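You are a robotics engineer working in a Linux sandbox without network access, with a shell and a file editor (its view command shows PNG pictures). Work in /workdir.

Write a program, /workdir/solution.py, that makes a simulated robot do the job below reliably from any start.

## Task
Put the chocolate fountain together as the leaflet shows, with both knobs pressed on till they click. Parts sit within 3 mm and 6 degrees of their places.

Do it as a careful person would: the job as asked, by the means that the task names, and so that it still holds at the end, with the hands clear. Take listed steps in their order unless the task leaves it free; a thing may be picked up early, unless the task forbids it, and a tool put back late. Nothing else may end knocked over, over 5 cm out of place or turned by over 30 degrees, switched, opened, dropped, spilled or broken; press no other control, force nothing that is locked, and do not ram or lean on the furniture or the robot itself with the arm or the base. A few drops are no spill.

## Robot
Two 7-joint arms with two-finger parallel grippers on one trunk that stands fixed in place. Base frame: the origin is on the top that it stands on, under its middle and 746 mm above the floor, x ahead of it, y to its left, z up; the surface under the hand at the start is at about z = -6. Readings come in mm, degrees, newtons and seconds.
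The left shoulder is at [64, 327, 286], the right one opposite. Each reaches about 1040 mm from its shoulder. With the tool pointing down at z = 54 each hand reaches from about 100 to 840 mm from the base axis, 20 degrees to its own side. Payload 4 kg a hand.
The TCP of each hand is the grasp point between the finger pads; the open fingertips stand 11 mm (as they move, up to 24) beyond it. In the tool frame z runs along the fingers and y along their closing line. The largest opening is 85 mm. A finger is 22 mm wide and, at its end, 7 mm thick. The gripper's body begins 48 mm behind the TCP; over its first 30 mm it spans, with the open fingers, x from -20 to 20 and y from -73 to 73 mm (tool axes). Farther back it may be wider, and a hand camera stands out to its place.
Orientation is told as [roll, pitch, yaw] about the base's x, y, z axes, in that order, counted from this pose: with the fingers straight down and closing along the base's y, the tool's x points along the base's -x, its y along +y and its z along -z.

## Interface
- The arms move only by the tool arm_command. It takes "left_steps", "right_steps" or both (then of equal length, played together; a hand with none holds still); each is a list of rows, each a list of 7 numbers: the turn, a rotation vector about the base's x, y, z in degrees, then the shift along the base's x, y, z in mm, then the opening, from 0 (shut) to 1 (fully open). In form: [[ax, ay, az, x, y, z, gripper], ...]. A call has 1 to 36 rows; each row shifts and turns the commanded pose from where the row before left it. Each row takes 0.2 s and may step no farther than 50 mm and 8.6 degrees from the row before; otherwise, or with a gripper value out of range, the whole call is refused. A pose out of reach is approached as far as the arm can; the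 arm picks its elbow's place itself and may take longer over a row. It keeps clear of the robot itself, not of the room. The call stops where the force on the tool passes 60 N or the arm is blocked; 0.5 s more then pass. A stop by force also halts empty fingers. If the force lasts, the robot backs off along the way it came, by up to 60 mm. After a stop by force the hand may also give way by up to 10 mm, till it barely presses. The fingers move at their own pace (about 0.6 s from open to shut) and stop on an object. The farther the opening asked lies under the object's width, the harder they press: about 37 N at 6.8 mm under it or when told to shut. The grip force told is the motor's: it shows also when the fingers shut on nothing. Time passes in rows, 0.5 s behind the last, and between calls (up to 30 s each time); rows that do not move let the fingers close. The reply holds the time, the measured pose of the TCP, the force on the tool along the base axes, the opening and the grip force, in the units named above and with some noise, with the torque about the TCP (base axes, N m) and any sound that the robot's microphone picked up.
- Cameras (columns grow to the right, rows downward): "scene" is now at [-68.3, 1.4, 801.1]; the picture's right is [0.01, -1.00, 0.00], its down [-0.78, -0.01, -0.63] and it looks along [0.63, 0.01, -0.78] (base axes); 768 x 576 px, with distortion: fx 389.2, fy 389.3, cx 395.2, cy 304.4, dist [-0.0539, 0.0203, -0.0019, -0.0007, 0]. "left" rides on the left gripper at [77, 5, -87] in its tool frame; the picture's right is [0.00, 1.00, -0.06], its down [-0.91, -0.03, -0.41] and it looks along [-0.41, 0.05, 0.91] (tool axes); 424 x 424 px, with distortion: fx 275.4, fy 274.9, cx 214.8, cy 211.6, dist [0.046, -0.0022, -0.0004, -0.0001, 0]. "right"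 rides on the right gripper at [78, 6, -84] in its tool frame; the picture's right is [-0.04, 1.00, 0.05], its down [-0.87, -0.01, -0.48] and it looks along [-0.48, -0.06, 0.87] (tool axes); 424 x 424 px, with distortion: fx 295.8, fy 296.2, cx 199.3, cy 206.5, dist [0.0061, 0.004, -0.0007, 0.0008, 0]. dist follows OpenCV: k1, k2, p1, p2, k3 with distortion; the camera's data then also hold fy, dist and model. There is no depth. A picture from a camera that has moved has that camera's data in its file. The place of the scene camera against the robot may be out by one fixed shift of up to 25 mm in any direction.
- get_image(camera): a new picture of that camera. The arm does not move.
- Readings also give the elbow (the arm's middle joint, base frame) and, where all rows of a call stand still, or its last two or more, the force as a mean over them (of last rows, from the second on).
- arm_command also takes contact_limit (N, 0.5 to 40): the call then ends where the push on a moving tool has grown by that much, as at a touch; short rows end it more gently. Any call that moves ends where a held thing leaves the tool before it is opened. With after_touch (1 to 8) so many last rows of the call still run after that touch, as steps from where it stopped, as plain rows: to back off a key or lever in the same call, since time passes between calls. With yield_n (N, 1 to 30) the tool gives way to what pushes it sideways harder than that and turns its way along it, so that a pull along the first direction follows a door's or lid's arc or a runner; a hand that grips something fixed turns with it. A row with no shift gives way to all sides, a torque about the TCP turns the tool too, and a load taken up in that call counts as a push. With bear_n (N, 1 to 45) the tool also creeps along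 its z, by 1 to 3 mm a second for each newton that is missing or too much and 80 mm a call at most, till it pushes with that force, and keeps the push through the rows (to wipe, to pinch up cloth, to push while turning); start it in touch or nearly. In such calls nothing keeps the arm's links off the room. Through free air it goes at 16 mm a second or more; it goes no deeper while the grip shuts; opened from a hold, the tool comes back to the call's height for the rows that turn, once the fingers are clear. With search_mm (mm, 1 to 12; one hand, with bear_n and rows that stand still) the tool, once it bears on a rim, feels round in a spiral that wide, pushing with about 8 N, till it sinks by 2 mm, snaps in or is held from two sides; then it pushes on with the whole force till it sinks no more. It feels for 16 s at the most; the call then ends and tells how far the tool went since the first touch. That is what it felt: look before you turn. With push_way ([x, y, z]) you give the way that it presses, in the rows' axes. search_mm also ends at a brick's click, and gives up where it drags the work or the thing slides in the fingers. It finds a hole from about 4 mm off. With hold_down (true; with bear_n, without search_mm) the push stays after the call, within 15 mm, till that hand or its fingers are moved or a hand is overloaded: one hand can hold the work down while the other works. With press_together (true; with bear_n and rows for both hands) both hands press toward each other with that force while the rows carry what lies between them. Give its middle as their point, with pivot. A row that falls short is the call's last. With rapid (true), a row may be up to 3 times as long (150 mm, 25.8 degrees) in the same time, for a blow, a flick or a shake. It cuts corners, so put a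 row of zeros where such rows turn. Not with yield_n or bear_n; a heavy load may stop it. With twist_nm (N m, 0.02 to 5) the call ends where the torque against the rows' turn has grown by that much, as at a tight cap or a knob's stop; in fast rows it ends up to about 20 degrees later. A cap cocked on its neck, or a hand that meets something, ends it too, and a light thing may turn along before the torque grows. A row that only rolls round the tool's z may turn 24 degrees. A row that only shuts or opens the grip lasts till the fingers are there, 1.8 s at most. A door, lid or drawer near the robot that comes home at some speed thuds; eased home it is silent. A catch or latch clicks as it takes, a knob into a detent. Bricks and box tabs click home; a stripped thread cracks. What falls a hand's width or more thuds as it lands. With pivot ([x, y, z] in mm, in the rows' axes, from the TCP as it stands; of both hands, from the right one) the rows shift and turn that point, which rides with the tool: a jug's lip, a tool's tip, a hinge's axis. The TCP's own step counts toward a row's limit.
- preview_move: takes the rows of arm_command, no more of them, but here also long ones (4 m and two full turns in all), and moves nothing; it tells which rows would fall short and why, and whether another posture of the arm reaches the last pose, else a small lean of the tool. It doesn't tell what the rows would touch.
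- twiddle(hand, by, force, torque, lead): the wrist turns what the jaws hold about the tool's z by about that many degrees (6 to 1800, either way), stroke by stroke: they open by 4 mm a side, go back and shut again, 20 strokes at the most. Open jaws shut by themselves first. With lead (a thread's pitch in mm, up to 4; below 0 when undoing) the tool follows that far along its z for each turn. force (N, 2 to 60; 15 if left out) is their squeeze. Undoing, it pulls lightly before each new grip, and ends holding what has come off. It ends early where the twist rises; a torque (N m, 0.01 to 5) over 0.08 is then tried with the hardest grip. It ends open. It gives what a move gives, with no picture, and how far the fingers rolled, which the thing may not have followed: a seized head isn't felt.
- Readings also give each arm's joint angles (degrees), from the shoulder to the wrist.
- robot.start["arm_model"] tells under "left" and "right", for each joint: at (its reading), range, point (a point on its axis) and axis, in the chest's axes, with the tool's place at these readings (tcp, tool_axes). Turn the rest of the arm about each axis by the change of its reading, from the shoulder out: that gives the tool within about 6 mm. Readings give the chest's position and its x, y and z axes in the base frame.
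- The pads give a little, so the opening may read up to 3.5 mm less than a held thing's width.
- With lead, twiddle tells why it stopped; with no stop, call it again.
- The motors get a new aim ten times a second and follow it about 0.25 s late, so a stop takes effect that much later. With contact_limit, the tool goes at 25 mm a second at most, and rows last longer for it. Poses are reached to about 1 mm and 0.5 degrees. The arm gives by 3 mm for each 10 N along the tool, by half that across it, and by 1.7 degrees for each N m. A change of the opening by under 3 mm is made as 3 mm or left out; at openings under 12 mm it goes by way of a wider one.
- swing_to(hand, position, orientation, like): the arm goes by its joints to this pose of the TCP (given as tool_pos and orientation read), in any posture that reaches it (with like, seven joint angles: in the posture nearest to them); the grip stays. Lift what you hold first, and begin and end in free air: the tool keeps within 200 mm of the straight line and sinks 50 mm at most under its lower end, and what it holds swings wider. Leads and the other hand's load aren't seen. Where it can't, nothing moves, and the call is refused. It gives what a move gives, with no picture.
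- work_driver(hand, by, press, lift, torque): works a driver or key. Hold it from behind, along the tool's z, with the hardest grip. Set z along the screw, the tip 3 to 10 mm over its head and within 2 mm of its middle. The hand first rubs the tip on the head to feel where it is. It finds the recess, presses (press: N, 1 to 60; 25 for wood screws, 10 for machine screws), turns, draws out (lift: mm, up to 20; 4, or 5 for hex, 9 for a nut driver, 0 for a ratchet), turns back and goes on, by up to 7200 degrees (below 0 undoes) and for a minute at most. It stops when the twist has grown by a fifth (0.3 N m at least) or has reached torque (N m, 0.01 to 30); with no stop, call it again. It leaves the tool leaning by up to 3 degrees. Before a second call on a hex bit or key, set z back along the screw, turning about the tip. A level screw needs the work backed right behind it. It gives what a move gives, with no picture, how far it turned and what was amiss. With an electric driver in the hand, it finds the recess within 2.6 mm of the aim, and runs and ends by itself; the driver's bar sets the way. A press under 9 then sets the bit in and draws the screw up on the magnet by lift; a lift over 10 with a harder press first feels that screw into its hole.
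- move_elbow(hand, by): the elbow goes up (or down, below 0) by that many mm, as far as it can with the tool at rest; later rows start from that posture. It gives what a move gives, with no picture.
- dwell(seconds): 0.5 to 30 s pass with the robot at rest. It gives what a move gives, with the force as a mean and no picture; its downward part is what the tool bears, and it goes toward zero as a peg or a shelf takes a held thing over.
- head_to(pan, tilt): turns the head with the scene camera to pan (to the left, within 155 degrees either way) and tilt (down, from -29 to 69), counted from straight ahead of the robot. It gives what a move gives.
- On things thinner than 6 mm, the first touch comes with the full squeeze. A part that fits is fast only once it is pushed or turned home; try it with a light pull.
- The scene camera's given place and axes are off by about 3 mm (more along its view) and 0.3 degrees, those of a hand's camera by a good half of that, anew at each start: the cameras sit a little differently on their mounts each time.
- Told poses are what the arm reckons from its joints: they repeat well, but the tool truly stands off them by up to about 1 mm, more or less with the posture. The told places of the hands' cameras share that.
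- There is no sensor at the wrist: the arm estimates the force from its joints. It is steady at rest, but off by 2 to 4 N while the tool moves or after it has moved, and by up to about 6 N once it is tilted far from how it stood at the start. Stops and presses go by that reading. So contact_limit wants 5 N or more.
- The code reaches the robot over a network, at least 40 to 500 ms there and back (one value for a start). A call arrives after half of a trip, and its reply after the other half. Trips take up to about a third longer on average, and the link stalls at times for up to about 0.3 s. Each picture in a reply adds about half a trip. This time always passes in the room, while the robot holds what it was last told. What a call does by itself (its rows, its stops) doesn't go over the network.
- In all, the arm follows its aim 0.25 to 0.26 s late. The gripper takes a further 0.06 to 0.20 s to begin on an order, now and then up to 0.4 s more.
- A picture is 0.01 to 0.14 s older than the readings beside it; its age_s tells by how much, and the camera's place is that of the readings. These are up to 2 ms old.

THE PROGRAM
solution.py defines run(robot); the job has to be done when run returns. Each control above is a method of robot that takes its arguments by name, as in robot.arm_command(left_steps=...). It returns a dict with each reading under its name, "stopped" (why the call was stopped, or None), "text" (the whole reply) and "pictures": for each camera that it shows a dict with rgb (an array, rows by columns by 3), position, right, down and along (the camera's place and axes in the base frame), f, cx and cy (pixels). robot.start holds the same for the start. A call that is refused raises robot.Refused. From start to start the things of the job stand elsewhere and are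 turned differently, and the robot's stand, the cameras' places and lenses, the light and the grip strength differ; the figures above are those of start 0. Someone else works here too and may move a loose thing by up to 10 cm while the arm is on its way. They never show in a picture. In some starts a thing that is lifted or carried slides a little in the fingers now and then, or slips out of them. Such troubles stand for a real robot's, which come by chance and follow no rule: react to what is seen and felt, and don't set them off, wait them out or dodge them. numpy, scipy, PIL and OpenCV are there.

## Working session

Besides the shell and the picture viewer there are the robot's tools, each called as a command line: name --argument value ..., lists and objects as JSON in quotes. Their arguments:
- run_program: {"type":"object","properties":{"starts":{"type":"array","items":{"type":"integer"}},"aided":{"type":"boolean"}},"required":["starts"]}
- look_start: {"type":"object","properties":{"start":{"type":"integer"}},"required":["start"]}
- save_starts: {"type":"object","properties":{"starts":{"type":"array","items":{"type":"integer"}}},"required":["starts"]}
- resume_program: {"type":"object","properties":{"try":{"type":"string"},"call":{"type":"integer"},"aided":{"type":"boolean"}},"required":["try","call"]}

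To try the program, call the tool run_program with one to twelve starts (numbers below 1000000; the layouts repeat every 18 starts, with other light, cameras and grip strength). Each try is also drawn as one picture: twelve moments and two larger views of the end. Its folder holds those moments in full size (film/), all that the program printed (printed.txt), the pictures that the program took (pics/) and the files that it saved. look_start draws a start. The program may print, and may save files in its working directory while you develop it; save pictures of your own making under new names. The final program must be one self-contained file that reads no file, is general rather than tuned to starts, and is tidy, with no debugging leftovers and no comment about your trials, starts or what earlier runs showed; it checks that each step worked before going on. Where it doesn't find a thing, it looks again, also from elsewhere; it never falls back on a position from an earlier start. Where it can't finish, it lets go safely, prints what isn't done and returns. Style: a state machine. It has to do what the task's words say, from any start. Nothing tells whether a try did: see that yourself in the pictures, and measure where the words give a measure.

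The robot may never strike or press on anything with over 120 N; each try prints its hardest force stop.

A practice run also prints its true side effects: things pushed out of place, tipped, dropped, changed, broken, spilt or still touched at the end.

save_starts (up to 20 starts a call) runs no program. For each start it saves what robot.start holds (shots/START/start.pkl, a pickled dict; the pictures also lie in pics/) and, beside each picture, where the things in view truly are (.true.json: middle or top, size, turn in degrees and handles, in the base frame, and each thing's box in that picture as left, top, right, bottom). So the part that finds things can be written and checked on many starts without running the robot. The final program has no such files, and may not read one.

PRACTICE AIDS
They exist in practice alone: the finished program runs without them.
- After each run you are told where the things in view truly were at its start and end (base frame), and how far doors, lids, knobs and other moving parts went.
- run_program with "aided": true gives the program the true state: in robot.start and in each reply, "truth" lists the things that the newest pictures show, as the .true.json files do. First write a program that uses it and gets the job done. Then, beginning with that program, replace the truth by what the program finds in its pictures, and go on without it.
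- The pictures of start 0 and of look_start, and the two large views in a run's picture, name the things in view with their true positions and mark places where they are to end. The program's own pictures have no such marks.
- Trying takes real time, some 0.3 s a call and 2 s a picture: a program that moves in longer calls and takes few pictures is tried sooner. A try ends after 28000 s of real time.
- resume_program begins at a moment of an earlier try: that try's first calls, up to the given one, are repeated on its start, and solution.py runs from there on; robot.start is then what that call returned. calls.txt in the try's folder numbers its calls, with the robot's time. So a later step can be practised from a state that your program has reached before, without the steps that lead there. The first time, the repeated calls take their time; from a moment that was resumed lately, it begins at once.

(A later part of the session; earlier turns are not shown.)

run_program --starts '[97,99,100,105]' --aided true

```text
start 97: the program ran to its end; ended at 1991 s after 794 calls; force stops 0; side effects: none; picture: runs/037_start97/film.png
truly, at the start (base frame, mm): seal ring middle [693.0, 352.0, 14.0]; auger middle [487.0, 217.0, 88.0], turned 29.0 degrees; tower tube middle [689.0, 59.0, 41.0], turned 1.0 degrees; large fountain tier middle [455.0, -215.0, 29.0], turned -93.0 degrees; tower tube middle [592.0, 213.0, 41.0], turned -35.0 degrees; medium fountain tier middle [658.0, -324.0, 29.0], turned 1.0 degrees; tower tube middle [536.0, 375.0, 41.0], turned 130.0 degrees; small fountain tier middle [664.0, -149.0, 29.0], turned -169.0 degrees; fountain crown middle [563.0, -355.0, 23.0], turned 5.0 degrees; heat knob middle [592.0, 354.0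, 19.0], turned -12.0 degrees; motor knob middle [433.0, 377.0, 19.0], turned -111.0 degrees; chocolate fountain leaflet middle [259.0, 88.0, 134.0], turned 87.0 degrees; chocolate fountain base middle [529.0, 35.0, 55.0], turned 85.0 degrees; fountain work board middle [547.0, 6.0, 11.0], turned 85.0 degrees
truly, at the end (base frame, mm): tower tube middle [526.0, -3.0, 159.0], turned -2.0 degrees; large fountain tier middle [526.0, -2.0, 110.0], turned -93.0 degrees; tower tube middle [526.0, -3.0, 212.0], turned 114.0 degrees; medium fountain tier middle [526.0, -4.0, 163.0], turned 33.0 degrees; small fountain tier middle [526.0, -2.0, 216.0], turned -149.0 degrees; fountain crown middle [527.0, -2.0, 248.0], turned -95.0 degrees; heat knob middle [509.0, 137.0, 59.0], turned 113.0 degrees; motor knob middle [567.0, 132.0, 59.0], turned -144.0 degrees
The fountain is put together, and both knobs have clicked.

start 99: the program ran to its end; ended at 1735 s after 821 calls; force stops 0; side effects: none; picture: runs/037_start99/film.png
truly, at the start (base frame, mm): seal ring middle [634.0, 400.0, 15.0]; auger middle [470.0, 228.0, 89.0], turned 89.0 degrees; tower tube middle [674.0, 280.0, 42.0], turned -82.0 degrees; large fountain tier middle [427.0, -233.0, 30.0], turned 31.0 degrees; tower tube middle [717.0, 391.0, 42.0], turned 92.0 degrees; medium fountain tier middle [597.0, -372.0, 30.0], turned 128.0 degrees; tower tube middle [690.0, 72.0, 42.0], turned 65.0 degrees; small fountain tier middle [660.0, -232.0, 30.0], turned -32.0 degrees; fountain crown middle [557.0, -161.0, 25.0], turned -39.0 degrees; heat knob middle [573.0, 338.0, 20.0], turned 24.0 degrees; motor knob middle [598.0, 296.0, 20.0], turned -48.0 degrees; chocolate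 fountain leaflet middle [239.0, -35.0, 124.0], turned 87.0 degrees; chocolate fountain base middle [528.0, 41.0, 57.0], turned 83.0 degrees; fountain work board middle [544.0, 12.0, 13.0], turned 83.0 degrees
truly, at the end (base frame, mm): large fountain tier middle [523.0, 5.0, 112.0], turned 31.0 degrees; tower tube middle [524.0, 5.0, 214.0], turned -152.0 degrees; medium fountain tier middle [524.0, 5.0, 165.0], turned -172.0 degrees; tower tube middle [524.0, 5.0, 161.0], turned 53.0 degrees; small fountain tier middle [524.0, 4.0, 218.0], turned -1.0 degrees; fountain crown middle [524.0, 5.0, 250.0], turned 60.0 degrees; heat knob middle [511.0, 145.0, 60.0], turned -32.0 degrees; motor knob middle [570.0, 138.0, 60.0], turned -56.0 degrees
The fountain is put together, and both knobs have clicked.

start 100: the program ran to its end; ended at 1212 s after 585 calls; force stops 0; side effects: none; picture: runs/037_start100/film.png
truly, at the start (base frame, mm): seal ring middle [553.0, 242.0, 13.0]; auger middle [445.0, 132.0, 85.0], turned 150.0 degrees; tower tube middle [448.0, 226.0, 39.0], turned 55.0 degrees; large fountain tier middle [472.0, -315.0, 28.0], turned 112.0 degrees; tower tube middle [612.0, 144.0, 39.0], turned -70.0 degrees; medium fountain tier middle [610.0, -486.0, 28.0], turned 54.0 degrees; tower tube middle [669.0, 187.0, 39.0], turned -63.0 degrees; small fountain tier middle [666.0, -305.0, 28.0], turned 152.0 degrees; fountain crown middle [410.0, -473.0, 22.0], turned 28.0 degrees; heat knob middle [697.0, 262.0, 18.0], turned -98.0 degrees; motor knob middle [645.0, 270.0, 18.0], turned -98.0 degrees; chocolate fountain base middle [533.0, -82.0, 53.0], turned 87.0 degrees; chocolate fountain leaflet middle [271.0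, -182.0, 126.0], turned 85.0 degrees; fountain work board middle [551.0, -109.0, 10.0], turned 87.0 degrees
truly, at the end (base frame, mm): tower tube middle [532.0, -117.0, 207.0], turned 26.0 degrees; large fountain tier middle [531.0, -117.0, 107.0], turned 113.0 degrees; tower tube middle [531.0, -117.0, 155.0], turned -110.0 degrees; medium fountain tier middle [532.0, -117.0, 159.0], turned 104.0 degrees; small fountain tier middle [532.0, -117.0, 211.0], turned 171.0 degrees; fountain crown middle [532.0, -117.0, 242.0], turned 148.0 degrees; heat knob middle [509.0, 18.0, 57.0], turned -129.0 degrees; motor knob middle [567.0, 15.0, 57.0], turned 88.0 degrees; chocolate fountain leaflet middle [271.0, -182.0, 126.0], turned 85.0 degrees
The fountain is put together, and both knobs have clicked.

start 105: the program ran to its end; ended at 1133 s after 535 calls; force stops 0; side effects: none; picture: runs/037_start105/film.png
truly, at the start (base frame, mm): seal ring middle [688.0, 214.0, 12.0]; auger middle [505.0, 228.0, 87.0], turned -25.0 degrees; tower tube middle [818.0, 275.0, 15.0], turned 90.0 degrees; large fountain tier middle [520.0, -251.0, 27.0], turned -106.0 degrees; tower tube middle [600.0, 216.0, 39.0], turned 6.0 degrees; medium fountain tier middle [663.0, -403.0, 27.0], turned 31.0 degrees; tower tube middle [612.0, 297.0, 39.0], turned 162.0 degrees; small fountain tier middle [687.0, -277.0, 27.0], turned -138.0 degrees; fountain crown middle [415.0, -282.0, 22.0], turned -127.0 degrees; heat knob middle [497.0, 350.0, 17.0], turned -162.0 degrees; motor knob middle [692.0, -133.0, 17.0], turned 1.0 degrees; chocolate fountain leaflet middle [319.0, 9.0, 120.0], turned 84.0 degrees; chocolate fountain base middle [564.0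, -10.0, 54.0], turned 83.0 degrees; fountain work board middle [580.0, -40.0, 10.0], turned 83.0 degrees
truly, at the end (base frame, mm): seal ring middle [557.0, -47.0, 72.0]; tower tube middle [560.0, -47.0, 213.0], turned 14.0 degrees; large fountain tier middle [560.0, -48.0, 110.0], turned -76.0 degrees; tower tube middle [560.0, -47.0, 160.0], turned -24.0 degrees; medium fountain tier middle [560.0, -47.0, 164.0], turned 41.0 degrees; tower tube middle [560.0, -48.0, 106.0], turned 143.0 degrees; small fountain tier middle [560.0, -47.0, 217.0], turned -108.0 degrees; fountain crown middle [560.0, -47.0, 250.0], turned -66.0 degrees; heat knob middle [547.0, 94.0, 58.0], turned -172.0 degrees; motor knob middle [606.0, 87.0, 58.0], turned 51.0 degrees
The fountain is put together, and both knobs have clicked.
```

```bash
cd /workdir && cat dev/clean.sh && bash dev/clean.sh && ls runs | tail -8 && wc -l solution.py
```

```text
cd /workdir; cat src/*.py | grep -v '^\s*log(' > solution.py
python3 - <<'PY'
import ast,re,collections
s=open('solution.py').read(); t=ast.parse(s)
words=collections.Counter(re.findall(r'[A-Za-z_]\w*',s))
for n in ast.walk(t):
    if isinstance(n,(ast.FunctionDef,ast.ClassDef)) and words[n.name]<2 and not n.name.startswith('__'): print('unused def',n.name)
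    if isinstance(n,ast.Attribute) and isinstance(n.ctx,ast.Store) and not any(isinstance(m,ast.Attribute) and m.attr==n.attr and isinstance(m.ctx,ast.Load) for m in ast.walk(t)): print('unused attr',n.attr)
    if isinstance(n,ast.FunctionDef):
        st={m.id for m in ast.walk(n) if isinstance(m,ast.Name) and isinstance(m.ctx,ast.Store)}|{a.arg for a in n.args.args}
        ld={m.id for m in ast.walk(n) if isinstance(m,ast.Name) and isinstance(m.ctx,ast.Load)}
        if st-ld-{'_','self'}: print('unused local',n.name,st-ld-{'_','self'})
for n in t.body:
    if isinstance(n,ast.Assign):
        for m in ast.walk(n.targets[0]):
            if isinstance(m,ast.Name) and words[m.id]<2: print('unused const',m.id)
    if isinstance(n,(ast.Import,ast.ImportFrom)):
        for a in n.names:
            if words[a.asname or a.name]<2: print('unused import',a.name)
L=s.split('\n')
for i,l in enumerate(L,1):
    if len(l)>120: print(i,len(l),l.strip())
    if re.search(r'\blog\(|truth|debug|open\(|pickle|start \d',l) and 'np.log' not in l: print('??',i,l)
print(len(L),'lines; triple blanks',s.count('\n\n\n\n'))
PY
unused local outline {'eye'}
2089 lines; triple blanks 0
036_start100
036_start105
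036_start97
036_start99
037_start100
037_start105
037_start97
037_start99
2088 solution.py
```

```bash
cd /workdir && for d in runs/037_start*; do echo == $d; grep -v '^q' $d/log.txt | grep -E 'PHASE|SETBACK|impossible' | cut -c1-200 | head -30; cat $d/printed.txt | tail -3 | cut -c1-200; done
```

```text
== runs/037_start100
[55] PHASE None
[92] PHASE None
[128] PHASE ('steep', 6)
[149] SETBACK in release the tube had to be set aside
[151] PHASE None
[189] PHASE ('steep', 1)
[209] SETBACK in release the large tier had to be set aside
[211] PHASE None
[245] PHASE ('steep', 4)
[271] SETBACK in release the tube had to be set aside
[273] PHASE None
[308] PHASE ('steep', 7)
[339] PHASE ('steep', 2)
[375] PHASE ('steep', 5)
[405] PHASE ('steep', 0)
[437] PHASE ('steep', 3)
[483] PHASE ('steep', 6)
[494] SETBACK in carry the part has left the left hand
[511] PHASE ('steep', 6)
[531] SETBACK in release the motor knob had to be set aside
[533] PHASE None
The fountain is put together, and both knobs have clicked.
== runs/037_start105
[49] PHASE None
[85] PHASE None
[120] PHASE ('steep', 2)
[141] SETBACK in release the tube had to be set aside
[143] PHASE None
[181] PHASE ('steep', 5)
[207] SETBACK in release the large tier had to be set aside
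[209] PHASE None
[240] PHASE ('steep', 0)
[278] PHASE ('steep', 3)
[299] SETBACK in release the medium tier had to be set aside
[301] PHASE None
[334] PHASE ('steep', 6)
[334] PHASE impossible
[334] PHASE None
[372] PHASE ('steep', 1)
[402] PHASE ('steep', 4)
[435] PHASE ('steep', 7)
[482] PHASE ('steep', 2)
The fountain is put together, and both knobs have clicked.
== runs/037_start97
[50] PHASE nb
[70] SETBACK in release the auger had to be set aside
[72] PHASE None
[107] PHASE lay
[134] SETBACK in release the auger had to be set aside
[136] PHASE ('across', 1, 35)
[170] PHASE lay
[196] SETBACK in release the tube had to be set aside
[198] PHASE ('across', 1, 9)
[237] PHASE None
[275] PHASE lay
[301] SETBACK in release the tube had to be set aside
[303] PHASE ends
[323] SETBACK in release the tube had to be set aside
[325] PHASE None
[362] PHASE None
[393] PHASE None
[398] SETBACK in grasp the tube is not where it was
[417] PHASE None
[457] PHASE None
[493] PHASE lay
[515] SETBACK in release the crown had to be set aside
[517] PHASE ends
[521] SETBACK in grasp the crown is not where it was
[532] PHASE ends
[550] SETBACK in release the crown had to be set aside
[552] PHASE ('across', 1, 11)
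[584] PHASE lay
[609] SETBACK in release the heat knob had to be set aside
[611] PHASE ends
The fountain is put together, and both knobs have clicked.
== runs/037_start99
[50] PHASE nb
[68] SETBACK in release the auger had to be set aside
[70] PHASE None
[104] PHASE lay
[129] SETBACK in release the auger had to be set aside
[131] PHASE ('across', -1, 100)
[134] SETBACK in grasp the auger is not where it was
[150] PHASE ('across', -1, 100)
[180] PHASE lay
[202] SETBACK in release the tube had to be set aside
[203] PHASE ('across', -1, 9)
[242] PHASE None
[278] PHASE lay
[305] SETBACK in release the tube had to be set aside
[307] PHASE ends
[328] SETBACK in release the tube had to be set aside
[330] PHASE None
[336] SETBACK in grasp the tube is not where it was
[353] PHASE None
[389] PHASE None
[424] PHASE None
[467] PHASE None
[501] PHASE lay
[525] SETBACK in release the crown had to be set aside
[527] PHASE ends
[532] SETBACK in grasp the crown is not where it was
[543] PHASE ends
[561] SETBACK in release the crown had to be set aside
[563] PHASE ('across', -1, 11)
[568] SETBACK in grasp the crown is not where it was
The fountain is put together, and both knobs have clicked.
```

```bash
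cd /workdir && rm -rf src_024 && cp -r src src_024 && cp solution.py final_024.py && python3 -c "import solution" && md5sum solution.py && grep -n 'log(' solution.py | head
```

```text
292bcd307173f0825d40849af42bc432  solution.py
474:        return -np.diff(np.log(np.maximum(colours, 0) + 6), axis=1)
477:        return np.log(np.maximum(self.rgb[self.cells(self.pixels(points))], 0) + 10).mean(axis=-1)
484:        difference = norm(np.log((np.maximum(self.rgb, 0) + 20) / (surroundings + 20.0)))
511:        level = np.log(square)
1031:        redness = np.log(colours[..., 0] / colours[..., 1]) - self.board_tints[view.name][0]
```

run_program --starts '[124,125,126,127,128,129,130,131,132,133]'

```text
start 124: the program ran to its end; ended at 957 s after 527 calls; force stops 0; side effects: none; picture: runs/038_start124/film.png
truly, at the start (base frame, mm): seal ring middle [677.0, 218.0, 14.0]; auger middle [516.0, 124.0, 85.0], turned -160.0 degrees; tower tube middle [575.0, 264.0, 40.0], turned 45.0 degrees; large fountain tier middle [522.0, -300.0, 29.0], turned 150.0 degrees; tower tube middle [529.0, 177.0, 40.0], turned 73.0 degrees; medium fountain tier middle [603.0, -492.0, 29.0], turned -49.0 degrees; tower tube middle [853.0, 180.0, 17.0], turned -81.0 degrees; small fountain tier middle [754.0, -365.0, 24.0], turned -125.0 degrees; fountain crown middle [631.0, -339.0, 24.0], turned -57.0 degrees; heat knob middle [737.0, -99.0, 19.0], turned 56.0 degrees; motor knob middle [756.0, 314.0, 6.0], turned -101.0 degrees; chocolate fountain leaflet middle [330.0, -127.0, 128.0], turned 90.0 degrees; chocolate fountain base middle [600.0, -73.0, 54.0], turned 84.0 degrees; fountain work board middle [616.0, -101.0, 12.0], turned 84.0 degrees
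truly, at the end (base frame, mm): large fountain tier middle [597.0, -108.0, 106.0], turned 149.0 degrees; medium fountain tier middle [597.0, -109.0, 156.0], turned -29.0 degrees; tower tube middle [597.0, -108.0, 203.0], turned 120.0 degrees; small fountain tier middle [597.0, -108.0, 207.0], turned -96.0 degrees; fountain crown middle [597.0, -108.0, 237.0], turned -27.0 degrees; heat knob middle [582.0, 25.0, 57.0], turned 37.0 degrees; motor knob middle [638.0, 19.0, 57.0], turned -131.0 degrees; chocolate fountain leaflet middle [330.0, -127.0, 128.0], turned 90.0 degrees
The fountain is put together, and both knobs have clicked.

start 125: the program ran to its end; ended at 1053 s after 482 calls; force stops 0; side effects: none; picture: runs/038_start125/film.png
truly, at the start (base frame, mm): seal ring middle [559.0, 146.0, 8.0]; auger middle [520.0, 81.0, 79.0], turned -89.0 degrees; tower tube middle [600.0, 246.0, 34.0], turned 146.0 degrees; large fountain tier middle [543.0, -358.0, 22.0], turned 20.0 degrees; tower tube middle [802.0, 46.0, 10.0], turned -85.0 degrees; medium fountain tier middle [729.0, -420.0, 22.0], turned -156.0 degrees; tower tube middle [522.0, 283.0, 34.0], turned -157.0 degrees; small fountain tier middle [707.0, -285.0, 22.0], turned -39.0 degrees; fountain crown middle [559.0, -529.0, 4.0], turned 8.0 degrees; motor knob middle [608.0, 300.0, 0.0], turned -98.0 degrees; chocolate fountain leaflet middle [301.0, -93.0, 117.0], turned 94.0 degrees; chocolate fountain base middle [585.0, -85.0, 48.0], turned 89.0 degrees; fountain work board middle [603.0, -112.0, 6.0], turned 89.0 degrees
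truly, at the end (base frame, mm): large fountain tier middle [584.0, -120.0, 100.0], turned 30.0 degrees; tower tube middle [584.0, -120.0, 198.0], turned -116.0 degrees; medium fountain tier middle [584.0, -120.0, 151.0], turned -126.0 degrees; small fountain tier middle [584.0, -120.0, 202.0], turned -19.0 degrees; fountain crown middle [584.0, -120.0, 232.0], turned 49.0 degrees; heat knob middle [559.0, 12.0, 51.0], turned 122.0 degrees; motor knob middle [615.0, 10.0, 51.0], turned -127.0 degrees
The fountain is put together, and both knobs have clicked.

start 126: the program ran to its end; ended at 948 s after 461 calls; force stops 0; side effects: none; picture: runs/038_start126/film.png
truly, at the start (base frame, mm): seal ring middle [382.0, 368.0, 11.0]; auger middle [397.0, 221.0, 84.0], turned -156.0 degrees; tower tube middle [709.0, 238.0, 13.0], turned 91.0 degrees; large fountain tier middle [469.0, -183.0, 26.0], turned -5.0 degrees; tower tube middle [621.0, 152.0, 38.0], turned -125.0 degrees; medium fountain tier middle [644.0, -343.0, 26.0], turned 8.0 degrees; tower tube middle [562.0, 247.0, 38.0], turned 163.0 degrees; small fountain tier middle [668.0, -207.0, 26.0], turned -100.0 degrees; fountain crown middle [445.0, -362.0, 20.0], turned -30.0 degrees; motor knob middle [474.0, 351.0, 16.0], turned -122.0 degrees; chocolate fountain base middle [509.0, 41.0, 52.0], turned 96.0 degrees; fountain work board middle [531.0, 16.0, 8.0], turned 96.0 degrees; chocolate fountain leaflet middle [238.0, 35.0, 131.0], turned 95.0 degrees
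truly, at the end (base frame, mm): tower tube middle [513.0, 5.0, 208.0], turned 65.0 degrees; large fountain tier middle [513.0, 5.0, 107.0], turned -15.0 degrees; medium fountain tier middle [513.0, 5.0, 159.0], turned 59.0 degrees; small fountain tier middle [513.0, 5.0, 212.0], turned -70.0 degrees; fountain crown middle [512.0, 5.0, 244.0], turned 10.0 degrees; heat knob middle [470.0, 138.0, 56.0], turned 71.0 degrees; motor knob middle [528.0, 143.0, 56.0], turned -152.0 degrees
The fountain is put together, and both knobs have clicked.

start 127: the program ran to its end; ended at 1082 s after 453 calls; force stops 0; side effects: none; picture: runs/038_start127/film.png
truly, at the start (base frame, mm): seal ring middle [600.0, 251.0, 8.0]; auger middle [479.0, 111.0, 82.0], turned 85.0 degrees; tower tube middle [711.0, 34.0, 35.0], turned 64.0 degrees; large fountain tier middle [485.0, -364.0, 23.0], turned -148.0 degrees; tower tube middle [761.0, -106.0, 11.0], turned -90.0 degrees; medium fountain tier middle [663.0, -444.0, 23.0], turned -46.0 degrees; tower tube middle [390.0, 169.0, 11.0], turned -98.0 degrees; small fountain tier middle [701.0, -236.0, 23.0], turned -119.0 degrees; fountain crown middle [488.0, -485.0, 18.0], turned -8.0 degrees; heat knob middle [711.0, 200.0, 14.0], turned -20.0 degrees; motor knob middle [696.0, 256.0, 14.0], turned 87.0 degrees; chocolate fountain leaflet middle [267.0, -161.0, 120.0], turned 89.0 degrees; chocolate fountain base middle [546.0, -107.0, 50.0], turned 87.0 degrees; fountain work board middle [564.0, -134.0, 6.0], turned 87.0 degrees
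truly, at the end (base frame, mm): large fountain tier middle [545.0, -143.0, 104.0], turned -148.0 degrees; tower tube middle [545.0, -143.0, 205.0], turned -95.0 degrees; medium fountain tier middle [545.0, -143.0, 157.0], turned -21.0 degrees; small fountain tier middle [545.0, -143.0, 209.0], turned -109.0 degrees; fountain crown middle [545.0, -143.0, 241.0], turned 32.0 degrees; heat knob middle [522.0, -6.0, 53.0], turned -40.0 degrees; motor knob middle [581.0, -9.0, 53.0], turned 57.0 degrees; chocolate fountain leaflet middle [267.0, -161.0, 120.0], turned 89.0 degrees
The fountain is put together, and both knobs have clicked.

start 128: the program did not end by itself; ended at 694 s after 250 calls; force stops 0; side effects: fountain large was dropped, not set down; picture: runs/038_start128/film.png
truly, at the start (base frame, mm): seal ring middle [683.0, 378.0, 9.0]; auger middle [431.0, 199.0, 84.0], turned -170.0 degrees; tower tube middle [690.0, 97.0, 36.0], turned -100.0 degrees; large fountain tier middle [473.0, -247.0, 25.0], turned -52.0 degrees; tower tube middle [428.0, 345.0, 36.0], turned 89.0 degrees; medium fountain tier middle [650.0, -342.0, 25.0], turned -122.0 degrees; tower tube middle [596.0, 250.0, 36.0], turned -177.0 degrees; small fountain tier middle [721.0, -205.0, 20.0], turned -153.0 degrees; fountain crown middle [432.0, -407.0, 19.0], turned 99.0 degrees; heat knob middle [491.0, 316.0, 15.0], turned -28.0 degrees; motor knob middle [612.0, 395.0, 15.0], turned -133.0 degrees; chocolate fountain leaflet middle [257.0, -18.0, 125.0], turned 86.0 degrees; chocolate fountain base middle [529.0, 12.0, 51.0], turned 90.0 degrees; fountain work board middle [549.0, -15.0, 7.0], turned 90.0 degrees
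truly, at the end (base frame, mm): seal ring middle [530.0, -27.0, 69.0]; auger middle [529.0, -25.0, 160.0], turned 177.0 degrees; tower tube middle [529.0, -24.0, 103.0], turned -114.0 degrees; large fountain tier middle [508.0, -149.0, 70.0], turned -40.0 degrees; tower tube middle [428.0, 345.0, 36.0], turned 89.0 degrees; medium fountain tier middle [650.0, -342.0, 25.0], turned -122.0 degrees; tower tube middle [596.0, 250.0, 36.0], turned -177.0 degrees; small fountain tier middle [721.0, -205.0, 20.0], turned -153.0 degrees; fountain crown middle [432.0, -407.0, 19.0], turned 99.0 degrees; heat knob middle [491.0, 316.0, 15.0], turned -28.0 degrees; motor knob middle [612.0, 395.0, 15.0], turned -133.0 degrees

start 129: the program ran to its end; ended at 1067 s after 506 calls; force stops 0; side effects: none; picture: runs/038_start129/film.png
truly, at the start (base frame, mm): seal ring middle [494.0, 375.0, 12.0]; auger middle [426.0, 208.0, 84.0], turned 150.0 degrees; tower tube middle [737.0, 339.0, 14.0], turned 78.0 degrees; large fountain tier middle [555.0, -208.0, 26.0], turned -7.0 degrees; tower tube middle [656.0, 109.0, 38.0], turned 95.0 degrees; medium fountain tier middle [568.0, -373.0, 26.0], turned 154.0 degrees; tower tube middle [413.0, 283.0, 38.0], turned 164.0 degrees; small fountain tier middle [665.0, -13.0, 26.0], turned 3.0 degrees; fountain crown middle [385.0, -383.0, 21.0], turned -104.0 degrees; heat knob middle [560.0, 182.0, 17.0], turned -175.0 degrees; motor knob middle [560.0, 382.0, 17.0], turned 31.0 degrees; chocolate fountain leaflet middle [237.0, 29.0, 132.0], turned 95.0 degrees; chocolate fountain base middle [511.0, 19.0, 52.0], turned 88.0 degrees; fountain work board middle [529.0, -8.0, 9.0], turned 88.0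 degrees
truly, at the end (base frame, mm): tower tube middle [510.0, -17.0, 205.0], turned -96.0 degrees; large fountain tier middle [510.0, -16.0, 106.0], turned -7.0 degrees; medium fountain tier middle [510.0, -17.0, 157.0], turned 162.0 degrees; small fountain tier middle [511.0, -16.0, 209.0], turned 13.0 degrees; fountain crown middle [510.0, -16.0, 240.0], turned -4.0 degrees; heat knob middle [485.0, 118.0, 55.0], turned 174.0 degrees; motor knob middle [542.0, 116.0, 55.0], turned 1.0 degrees
The fountain is put together, and both knobs have clicked.

start 130: the program ran to its end; ended at 908 s after 465 calls; force stops 0; side effects: none; picture: runs/038_start130/film.png
truly, at the start (base frame, mm): seal ring middle [553.0, 387.0, 12.0]; auger middle [523.0, 196.0, 88.0], turned -26.0 degrees; tower tube middle [636.0, 201.0, 40.0], turned 5.0 degrees; large fountain tier middle [528.0, -230.0, 28.0], turned 54.0 degrees; tower tube middle [514.0, 279.0, 40.0], turned 22.0 degrees; medium fountain tier middle [728.0, -197.0, 28.0], turned -106.0 degrees; tower tube middle [746.0, 128.0, 40.0], turned -40.0 degrees; small fountain tier middle [753.0, -49.0, 28.0], turned 63.0 degrees; fountain crown middle [476.0, -352.0, 22.0], turned 45.0 degrees; heat knob middle [740.0, 298.0, 18.0], turned -148.0 degrees; motor knob middle [606.0, 307.0, 18.0], turned 167.0 degrees; chocolate fountain leaflet middle [317.0, -2.0, 121.0], turned 95.0 degrees; chocolate fountain base middle [591.0, 13.0, 55.0], turned 89.0 degrees; fountain work board middle [611.0, -15.0, 10.0], turned 89.0 degrees
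truly, at the end (base frame, mm): large fountain tier middle [590.0, -25.0, 110.0], turned 54.0 degrees; tower tube middle [591.0, -24.0, 214.0], turned -79.0 degrees; medium fountain tier middle [591.0, -24.0, 164.0], turned -86.0 degrees; small fountain tier middle [591.0, -24.0, 218.0], turned 73.0 degrees; fountain crown middle [591.0, -24.0, 250.0], turned 154.0 degrees; heat knob middle [564.0, 116.0, 58.0], turned -168.0 degrees; motor knob middle [623.0, 115.0, 58.0], turned 147.0 degrees
The fountain is put together, and both knobs have clicked.

start 131: the program ran to its end; ended at 918 s after 462 calls; force stops 0; side effects: none; picture: runs/038_start131/film.png
truly, at the start (base frame, mm): seal ring middle [654.0, 306.0, 7.0]; auger middle [470.0, 243.0, 77.0], turned 115.0 degrees; tower tube middle [748.0, 423.0, 20.0], turned 143.0 degrees; large fountain tier middle [496.0, -326.0, 22.0], turned -44.0 degrees; tower tube middle [387.0, 309.0, 9.0], turned 96.0 degrees; medium fountain tier middle [655.0, -347.0, 22.0], turned 164.0 degrees; tower tube middle [600.0, 340.0, 33.0], turned -162.0 degrees; small fountain tier middle [718.0, -65.0, 22.0], turned 129.0 degrees; fountain crown middle [744.0, -191.0, 10.0], turned 150.0 degrees; heat knob middle [605.0, 278.0, 12.0], turned 175.0 degrees; motor knob middle [640.0, 439.0, -1.0], turned -142.0 degrees; chocolate fountain leaflet middle [315.0, 3.0, 128.0], turned 87.0 degrees; chocolate fountain base middle [569.0, 58.0, 47.0], turned 90.0 degrees; fountain work board middle [587.0, 33.0, 5.0], turned 90.0 degrees
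truly, at the end (base frame, mm): large fountain tier middle [569.0, 23.0, 99.0], turned 13.0 degrees; tower tube middle [569.0, 24.0, 195.0], turned -120.0 degrees; medium fountain tier middle [569.0, 23.0, 149.0], turned -175.0 degrees; small fountain tier middle [569.0, 24.0, 199.0], turned 138.0 degrees; fountain crown middle [570.0, 24.0, 229.0], turned -178.0 degrees; heat knob middle [542.0, 153.0, 50.0], turned 155.0 degrees; motor knob middle [597.0, 153.0, 50.0], turned -171.0 degrees
The fountain is put together, and both knobs have clicked.

start 132: the program ran to its end; ended at 906 s after 460 calls; force stops 0; side effects: none; picture: runs/038_start132/film.png
truly, at the start (base frame, mm): seal ring middle [692.0, 170.0, 13.0]; auger middle [449.0, 192.0, 84.0], turned -100.0 degrees; tower tube middle [423.0, 256.0, 39.0], turned -82.0 degrees; large fountain tier middle [498.0, -223.0, 28.0], turned -62.0 degrees; tower tube middle [692.0, 58.0, 39.0], turned 156.0 degrees; medium fountain tier middle [673.0, -333.0, 28.0], turned 164.0 degrees; tower tube middle [472.0, 333.0, 39.0], turned -66.0 degrees; small fountain tier middle [697.0, -226.0, 28.0], turned 148.0 degrees; fountain crown middle [503.0, -364.0, 23.0], turned 8.0 degrees; heat knob middle [546.0, 251.0, 18.0], turned 144.0 degrees; motor knob middle [417.0, 361.0, 18.0], turned 87.0 degrees; chocolate fountain base middle [541.0, 15.0, 53.0], turned 91.0 degrees; fountain work board middle [560.0, -10.0, 11.0], turned 91.0 degrees; chocolate fountain leaflet middle [244.0, 38.0, 134.0], turned 84.0 degrees
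truly, at the end (base frame, mm): tower tube middle [542.0, -20.0, 202.0], turned -111.0 degrees; large fountain tier middle [542.0, -19.0, 105.0], turned -72.0 degrees; medium fountain tier middle [542.0, -20.0, 155.0], turned -136.0 degrees; small fountain tier middle [542.0, -21.0, 205.0], turned 167.0 degrees; fountain crown middle [542.0, -20.0, 236.0], turned 49.0 degrees; heat knob middle [511.0, 110.0, 56.0], turned 124.0 degrees; motor knob middle [567.0, 111.0, 56.0], turned 57.0 degrees
The fountain is put together, and both knobs have clicked.

start 133: the program ran to its end; ended at 1005 s after 491 calls; force stops 0; side effects: none; picture: runs/038_start133/film.png
truly, at the start (base frame, mm): seal ring middle [693.0, 352.0, 14.0]; auger middle [487.0, 217.0, 88.0], turned 29.0 degrees; tower tube middle [689.0, 59.0, 41.0], turned 1.0 degrees; large fountain tier middle [455.0, -215.0, 29.0], turned -93.0 degrees; tower tube middle [592.0, 213.0, 41.0], turned -35.0 degrees; medium fountain tier middle [658.0, -324.0, 29.0], turned 1.0 degrees; tower tube middle [536.0, 375.0, 41.0], turned 130.0 degrees; small fountain tier middle [664.0, -149.0, 29.0], turned -169.0 degrees; fountain crown middle [563.0, -355.0, 23.0], turned 5.0 degrees; heat knob middle [592.0, 354.0, 19.0], turned -12.0 degrees; motor knob middle [433.0, 377.0, 19.0], turned -111.0 degrees; chocolate fountain leaflet middle [259.0, 88.0, 134.0], turned 87.0 degrees; chocolate fountain base middle [529.0, 35.0, 55.0], turned 85.0 degrees; fountain work board middle [547.0, 6.0, 11.0], turned 85.0 degrees
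truly, at the end (base frame, mm): large fountain tier middle [526.0, -2.0, 110.0], turned -98.0 degrees; medium fountain tier middle [527.0, -2.0, 163.0], turned 36.0 degrees; tower tube middle [526.0, -2.0, 212.0], turned 100.0 degrees; small fountain tier middle [526.0, -3.0, 216.0], turned -148.0 degrees; fountain crown middle [527.0, -3.0, 248.0], turned 45.0 degrees; heat knob middle [509.0, 137.0, 59.0], turned -43.0 degrees; motor knob middle [567.0, 132.0, 59.0], turned -141.0 degrees
The fountain is put together, and both knobs have clicked.
```

```bash
cd /workdir && ls -la runs/038_start128 && cat runs/038_start128/printed.txt && tail -45 runs/038_start128/calls.txt | cut -c1-260 && ls -la --time-style=full-iso runs/038_start128/pics | tail -50
```

```text
total 1620
drwxr-xr-x   4 agent agent    4096 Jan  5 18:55 .
drwxr-xr-x 163 agent agent    4096 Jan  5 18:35 ..
-rw-r--r--   1 agent agent    5377 Jan  1  1970 calls.txt
drwxr-xr-x   2 agent agent    4096 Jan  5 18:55 film
-rw-r--r--   1 agent agent 1525790 Jan  1  1970 film.png
drwxr-xr-x   2 agent agent    4096 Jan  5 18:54 pics
-rw-r--r--   1 agent agent       0 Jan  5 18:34 printed.txt
-rw-r--r--   1 agent agent  104791 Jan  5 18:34 solution.py
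206 573.8 s get_image
207 576.5 s swing_to
208 580.0 s swing_to
209 583.4 s swing_to
210 584.0 s get_image
211 586.1 s swing_to
212 590.4 s swing_to
213 593.2 s swing_to
214 596.0 s swing_to
215 597.6 s swing_to
216 598.1 s get_image
217 600.4 s swing_to
218 603.9 s swing_to
219 607.3 s swing_to
220 609.0 s swing_to
221 609.5 s get_image
222 613.2 s swing_to
223 618.4 s swing_to
224 618.9 s get_image
225 621.6 s swing_to
226 627.1 s swing_to
227 627.6 s get_image
228 630.1 s swing_to
229 636.3 s swing_to
230 636.8 s get_image
231 640.2 s swing_to
232 643.0 s swing_to
233 645.9 s swing_to
234 648.7 s swing_to
235 649.2 s get_image
236 653.1 s swing_to
237 656.2 s swing_to
238 659.1 s swing_to
239 662.2 s swing_to
240 662.7 s get_image
241 667.9 s swing_to
242 668.3 s get_image
243 672.4 s swing_to
244 675.7 s swing_to
245 676.1 s get_image
246 681.4 s swing_to
247 681.8 s get_image
248 687.0 s swing_to
249 692.0 s swing_to
250 693.2 s get_image
-rw-r--r-- 1 agent agent    277 1970-01-01 00:00:00.000000000 +0000 211_right.json
-rw-r--r-- 1 agent agent 285564 1970-01-01 00:00:00.000000000 +0000 211_right.png
-rw-r--r-- 1 agent agent    277 1970-01-01 00:00:00.000000000 +0000 215_right.json
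-rw-r--r-- 1 agent agent 279736 1970-01-01 00:00:00.000000000 +0000 215_right.png
-rw-r--r-- 1 agent agent    277 1970-01-01 00:00:00.000000000 +0000 218_right.json
-rw-r--r-- 1 agent agent 278137 1970-01-01 00:00:00.000000000 +0000 218_right.png
-rw-r--r-- 1 agent agent    271 1970-01-01 00:00:00.000000000 +0000 220_scene.json
-rw-r--r-- 1 agent agent 696330 1970-01-01 00:00:00.000000000 +0000 220_scene.png
-rw-r--r-- 1 agent agent    277 1970-01-01 00:00:00.000000000 +0000 223_right.json
-rw-r--r-- 1 agent agent 263828 1970-01-01 00:00:00.000000000 +0000 223_right.png
-rw-r--r-- 1 agent agent    275 1970-01-01 00:00:00.000000000 +0000 225_right.json
-rw-r--r-- 1 agent agent 264556 1970-01-01 00:00:00.000000000 +0000 225_right.png
-rw-r--r-- 1 agent agent    276 1970-01-01 00:00:00.000000000 +0000 227_right.json
-rw-r--r-- 1 agent agent 272235 1970-01-01 00:00:00.000000000 +0000 227_right.png
-rw-r--r-- 1 agent agent    271 1970-01-01 00:00:00.000000000 +0000 229_scene.json
-rw-r--r-- 1 agent agent 696742 1970-01-01 00:00:00.000000000 +0000 229_scene.png
-rw-r--r-- 1 agent agent    275 1970-01-01 00:00:00.000000000 +0000 231_left.json
-rw-r--r-- 1 agent agent 259273 1970-01-01 00:00:00.000000000 +0000 231_left.png
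-rw-r--r-- 1 agent agent    277 1970-01-01 00:00:00.000000000 +0000 233_left.json
-rw-r--r-- 1 agent agent 277258 1970-01-01 00:00:00.000000000 +0000 233_left.png
-rw-r--r-- 1 agent agent    277 1970-01-01 00:00:00.000000000 +0000 236_left.json
-rw-r--r-- 1 agent agent 267558 1970-01-01 00:00:00.000000000 +0000 236_left.png
-rw-r--r-- 1 agent agent    276 1970-01-01 00:00:00.000000000 +0000 238_left.json
-rw-r--r-- 1 agent agent 249553 1970-01-01 00:00:00.000000000 +0000 238_left.png
-rw-r--r-- 1 agent agent    276 1970-01-01 00:00:00.000000000 +0000 243_left.json
-rw-r--r-- 1 agent agent 269419 1970-01-01 00:00:00.000000000 +0000 243_left.png
-rw-r--r-- 1 agent agent    273 1970-01-01 00:00:00.000000000 +0000 247_left.json
-rw-r--r-- 1 agent agent 253163 1970-01-01 00:00:00.000000000 +0000 247_left.png
-rw-r--r-- 1 agent agent    276 1970-01-01 00:00:00.000000000 +0000 253_left.json
-rw-r--r-- 1 agent agent 254889 1970-01-01 00:00:00.000000000 +0000 253_left.png
-rw-r--r-- 1 agent agent    275 1970-01-01 00:00:00.000000000 +0000 259_left.json
-rw-r--r-- 1 agent agent 269754 1970-01-01 00:00:00.000000000 +0000 259_left.png
-rw-r--r-- 1 agent agent    274 1970-01-01 00:00:00.000000000 +0000 262_right.json
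-rw-r--r-- 1 agent agent 282871 1970-01-01 00:00:00.000000000 +0000 262_right.png
-rw-r--r-- 1 agent agent    276 1970-01-01 00:00:00.000000000 +0000 265_right.json
-rw-r--r-- 1 agent agent 281377 1970-01-01 00:00:00.000000000 +0000 265_right.png
-rw-r--r-- 1 agent agent    277 1970-01-01 00:00:00.000000000 +0000 269_right.json
-rw-r--r-- 1 agent agent 266113 1970-01-01 00:00:00.000000000 +0000 269_right.png
-rw-r--r-- 1 agent agent    272 1970-01-01 00:00:00.000000000 +0000 274_right.json
-rw-r--r-- 1 agent agent 277705 1970-01-01 00:00:00.000000000 +0000 274_right.png
-rw-r--r-- 1 agent agent    277 1970-01-01 00:00:00.000000000 +0000 279_right.json
-rw-r--r-- 1 agent agent 267886 1970-01-01 00:00:00.000000000 +0000 279_right.png
-rw-r--r-- 1 agent agent    273 1970-01-01 00:00:00.000000000 +0000 281_right.json
-rw-r--r-- 1 agent agent 277718 1970-01-01 00:00:00.000000000 +0000 281_right.png
-rw-r--r-- 1 agent agent    277 1970-01-01 00:00:00.000000000 +0000 285_right.json
-rw-r--r-- 1 agent agent 279426 1970-01-01 00:00:00.000000000 +0000 285_right.png
-rw-r--r-- 1 agent agent    277 1970-01-01 00:00:00.000000000 +0000 287_right.json
-rw-r--r-- 1 agent agent 286025 1970-01-01 00:00:00.000000000 +0000 287_right.png
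-rw-r--r-- 1 agent agent    271 1970-01-01 00:00:00.000000000 +0000 290_scene.json
-rw-r--r-- 1 agent agent 697312 1970-01-01 00:00:00.000000000 +0000 290_scene.png
```

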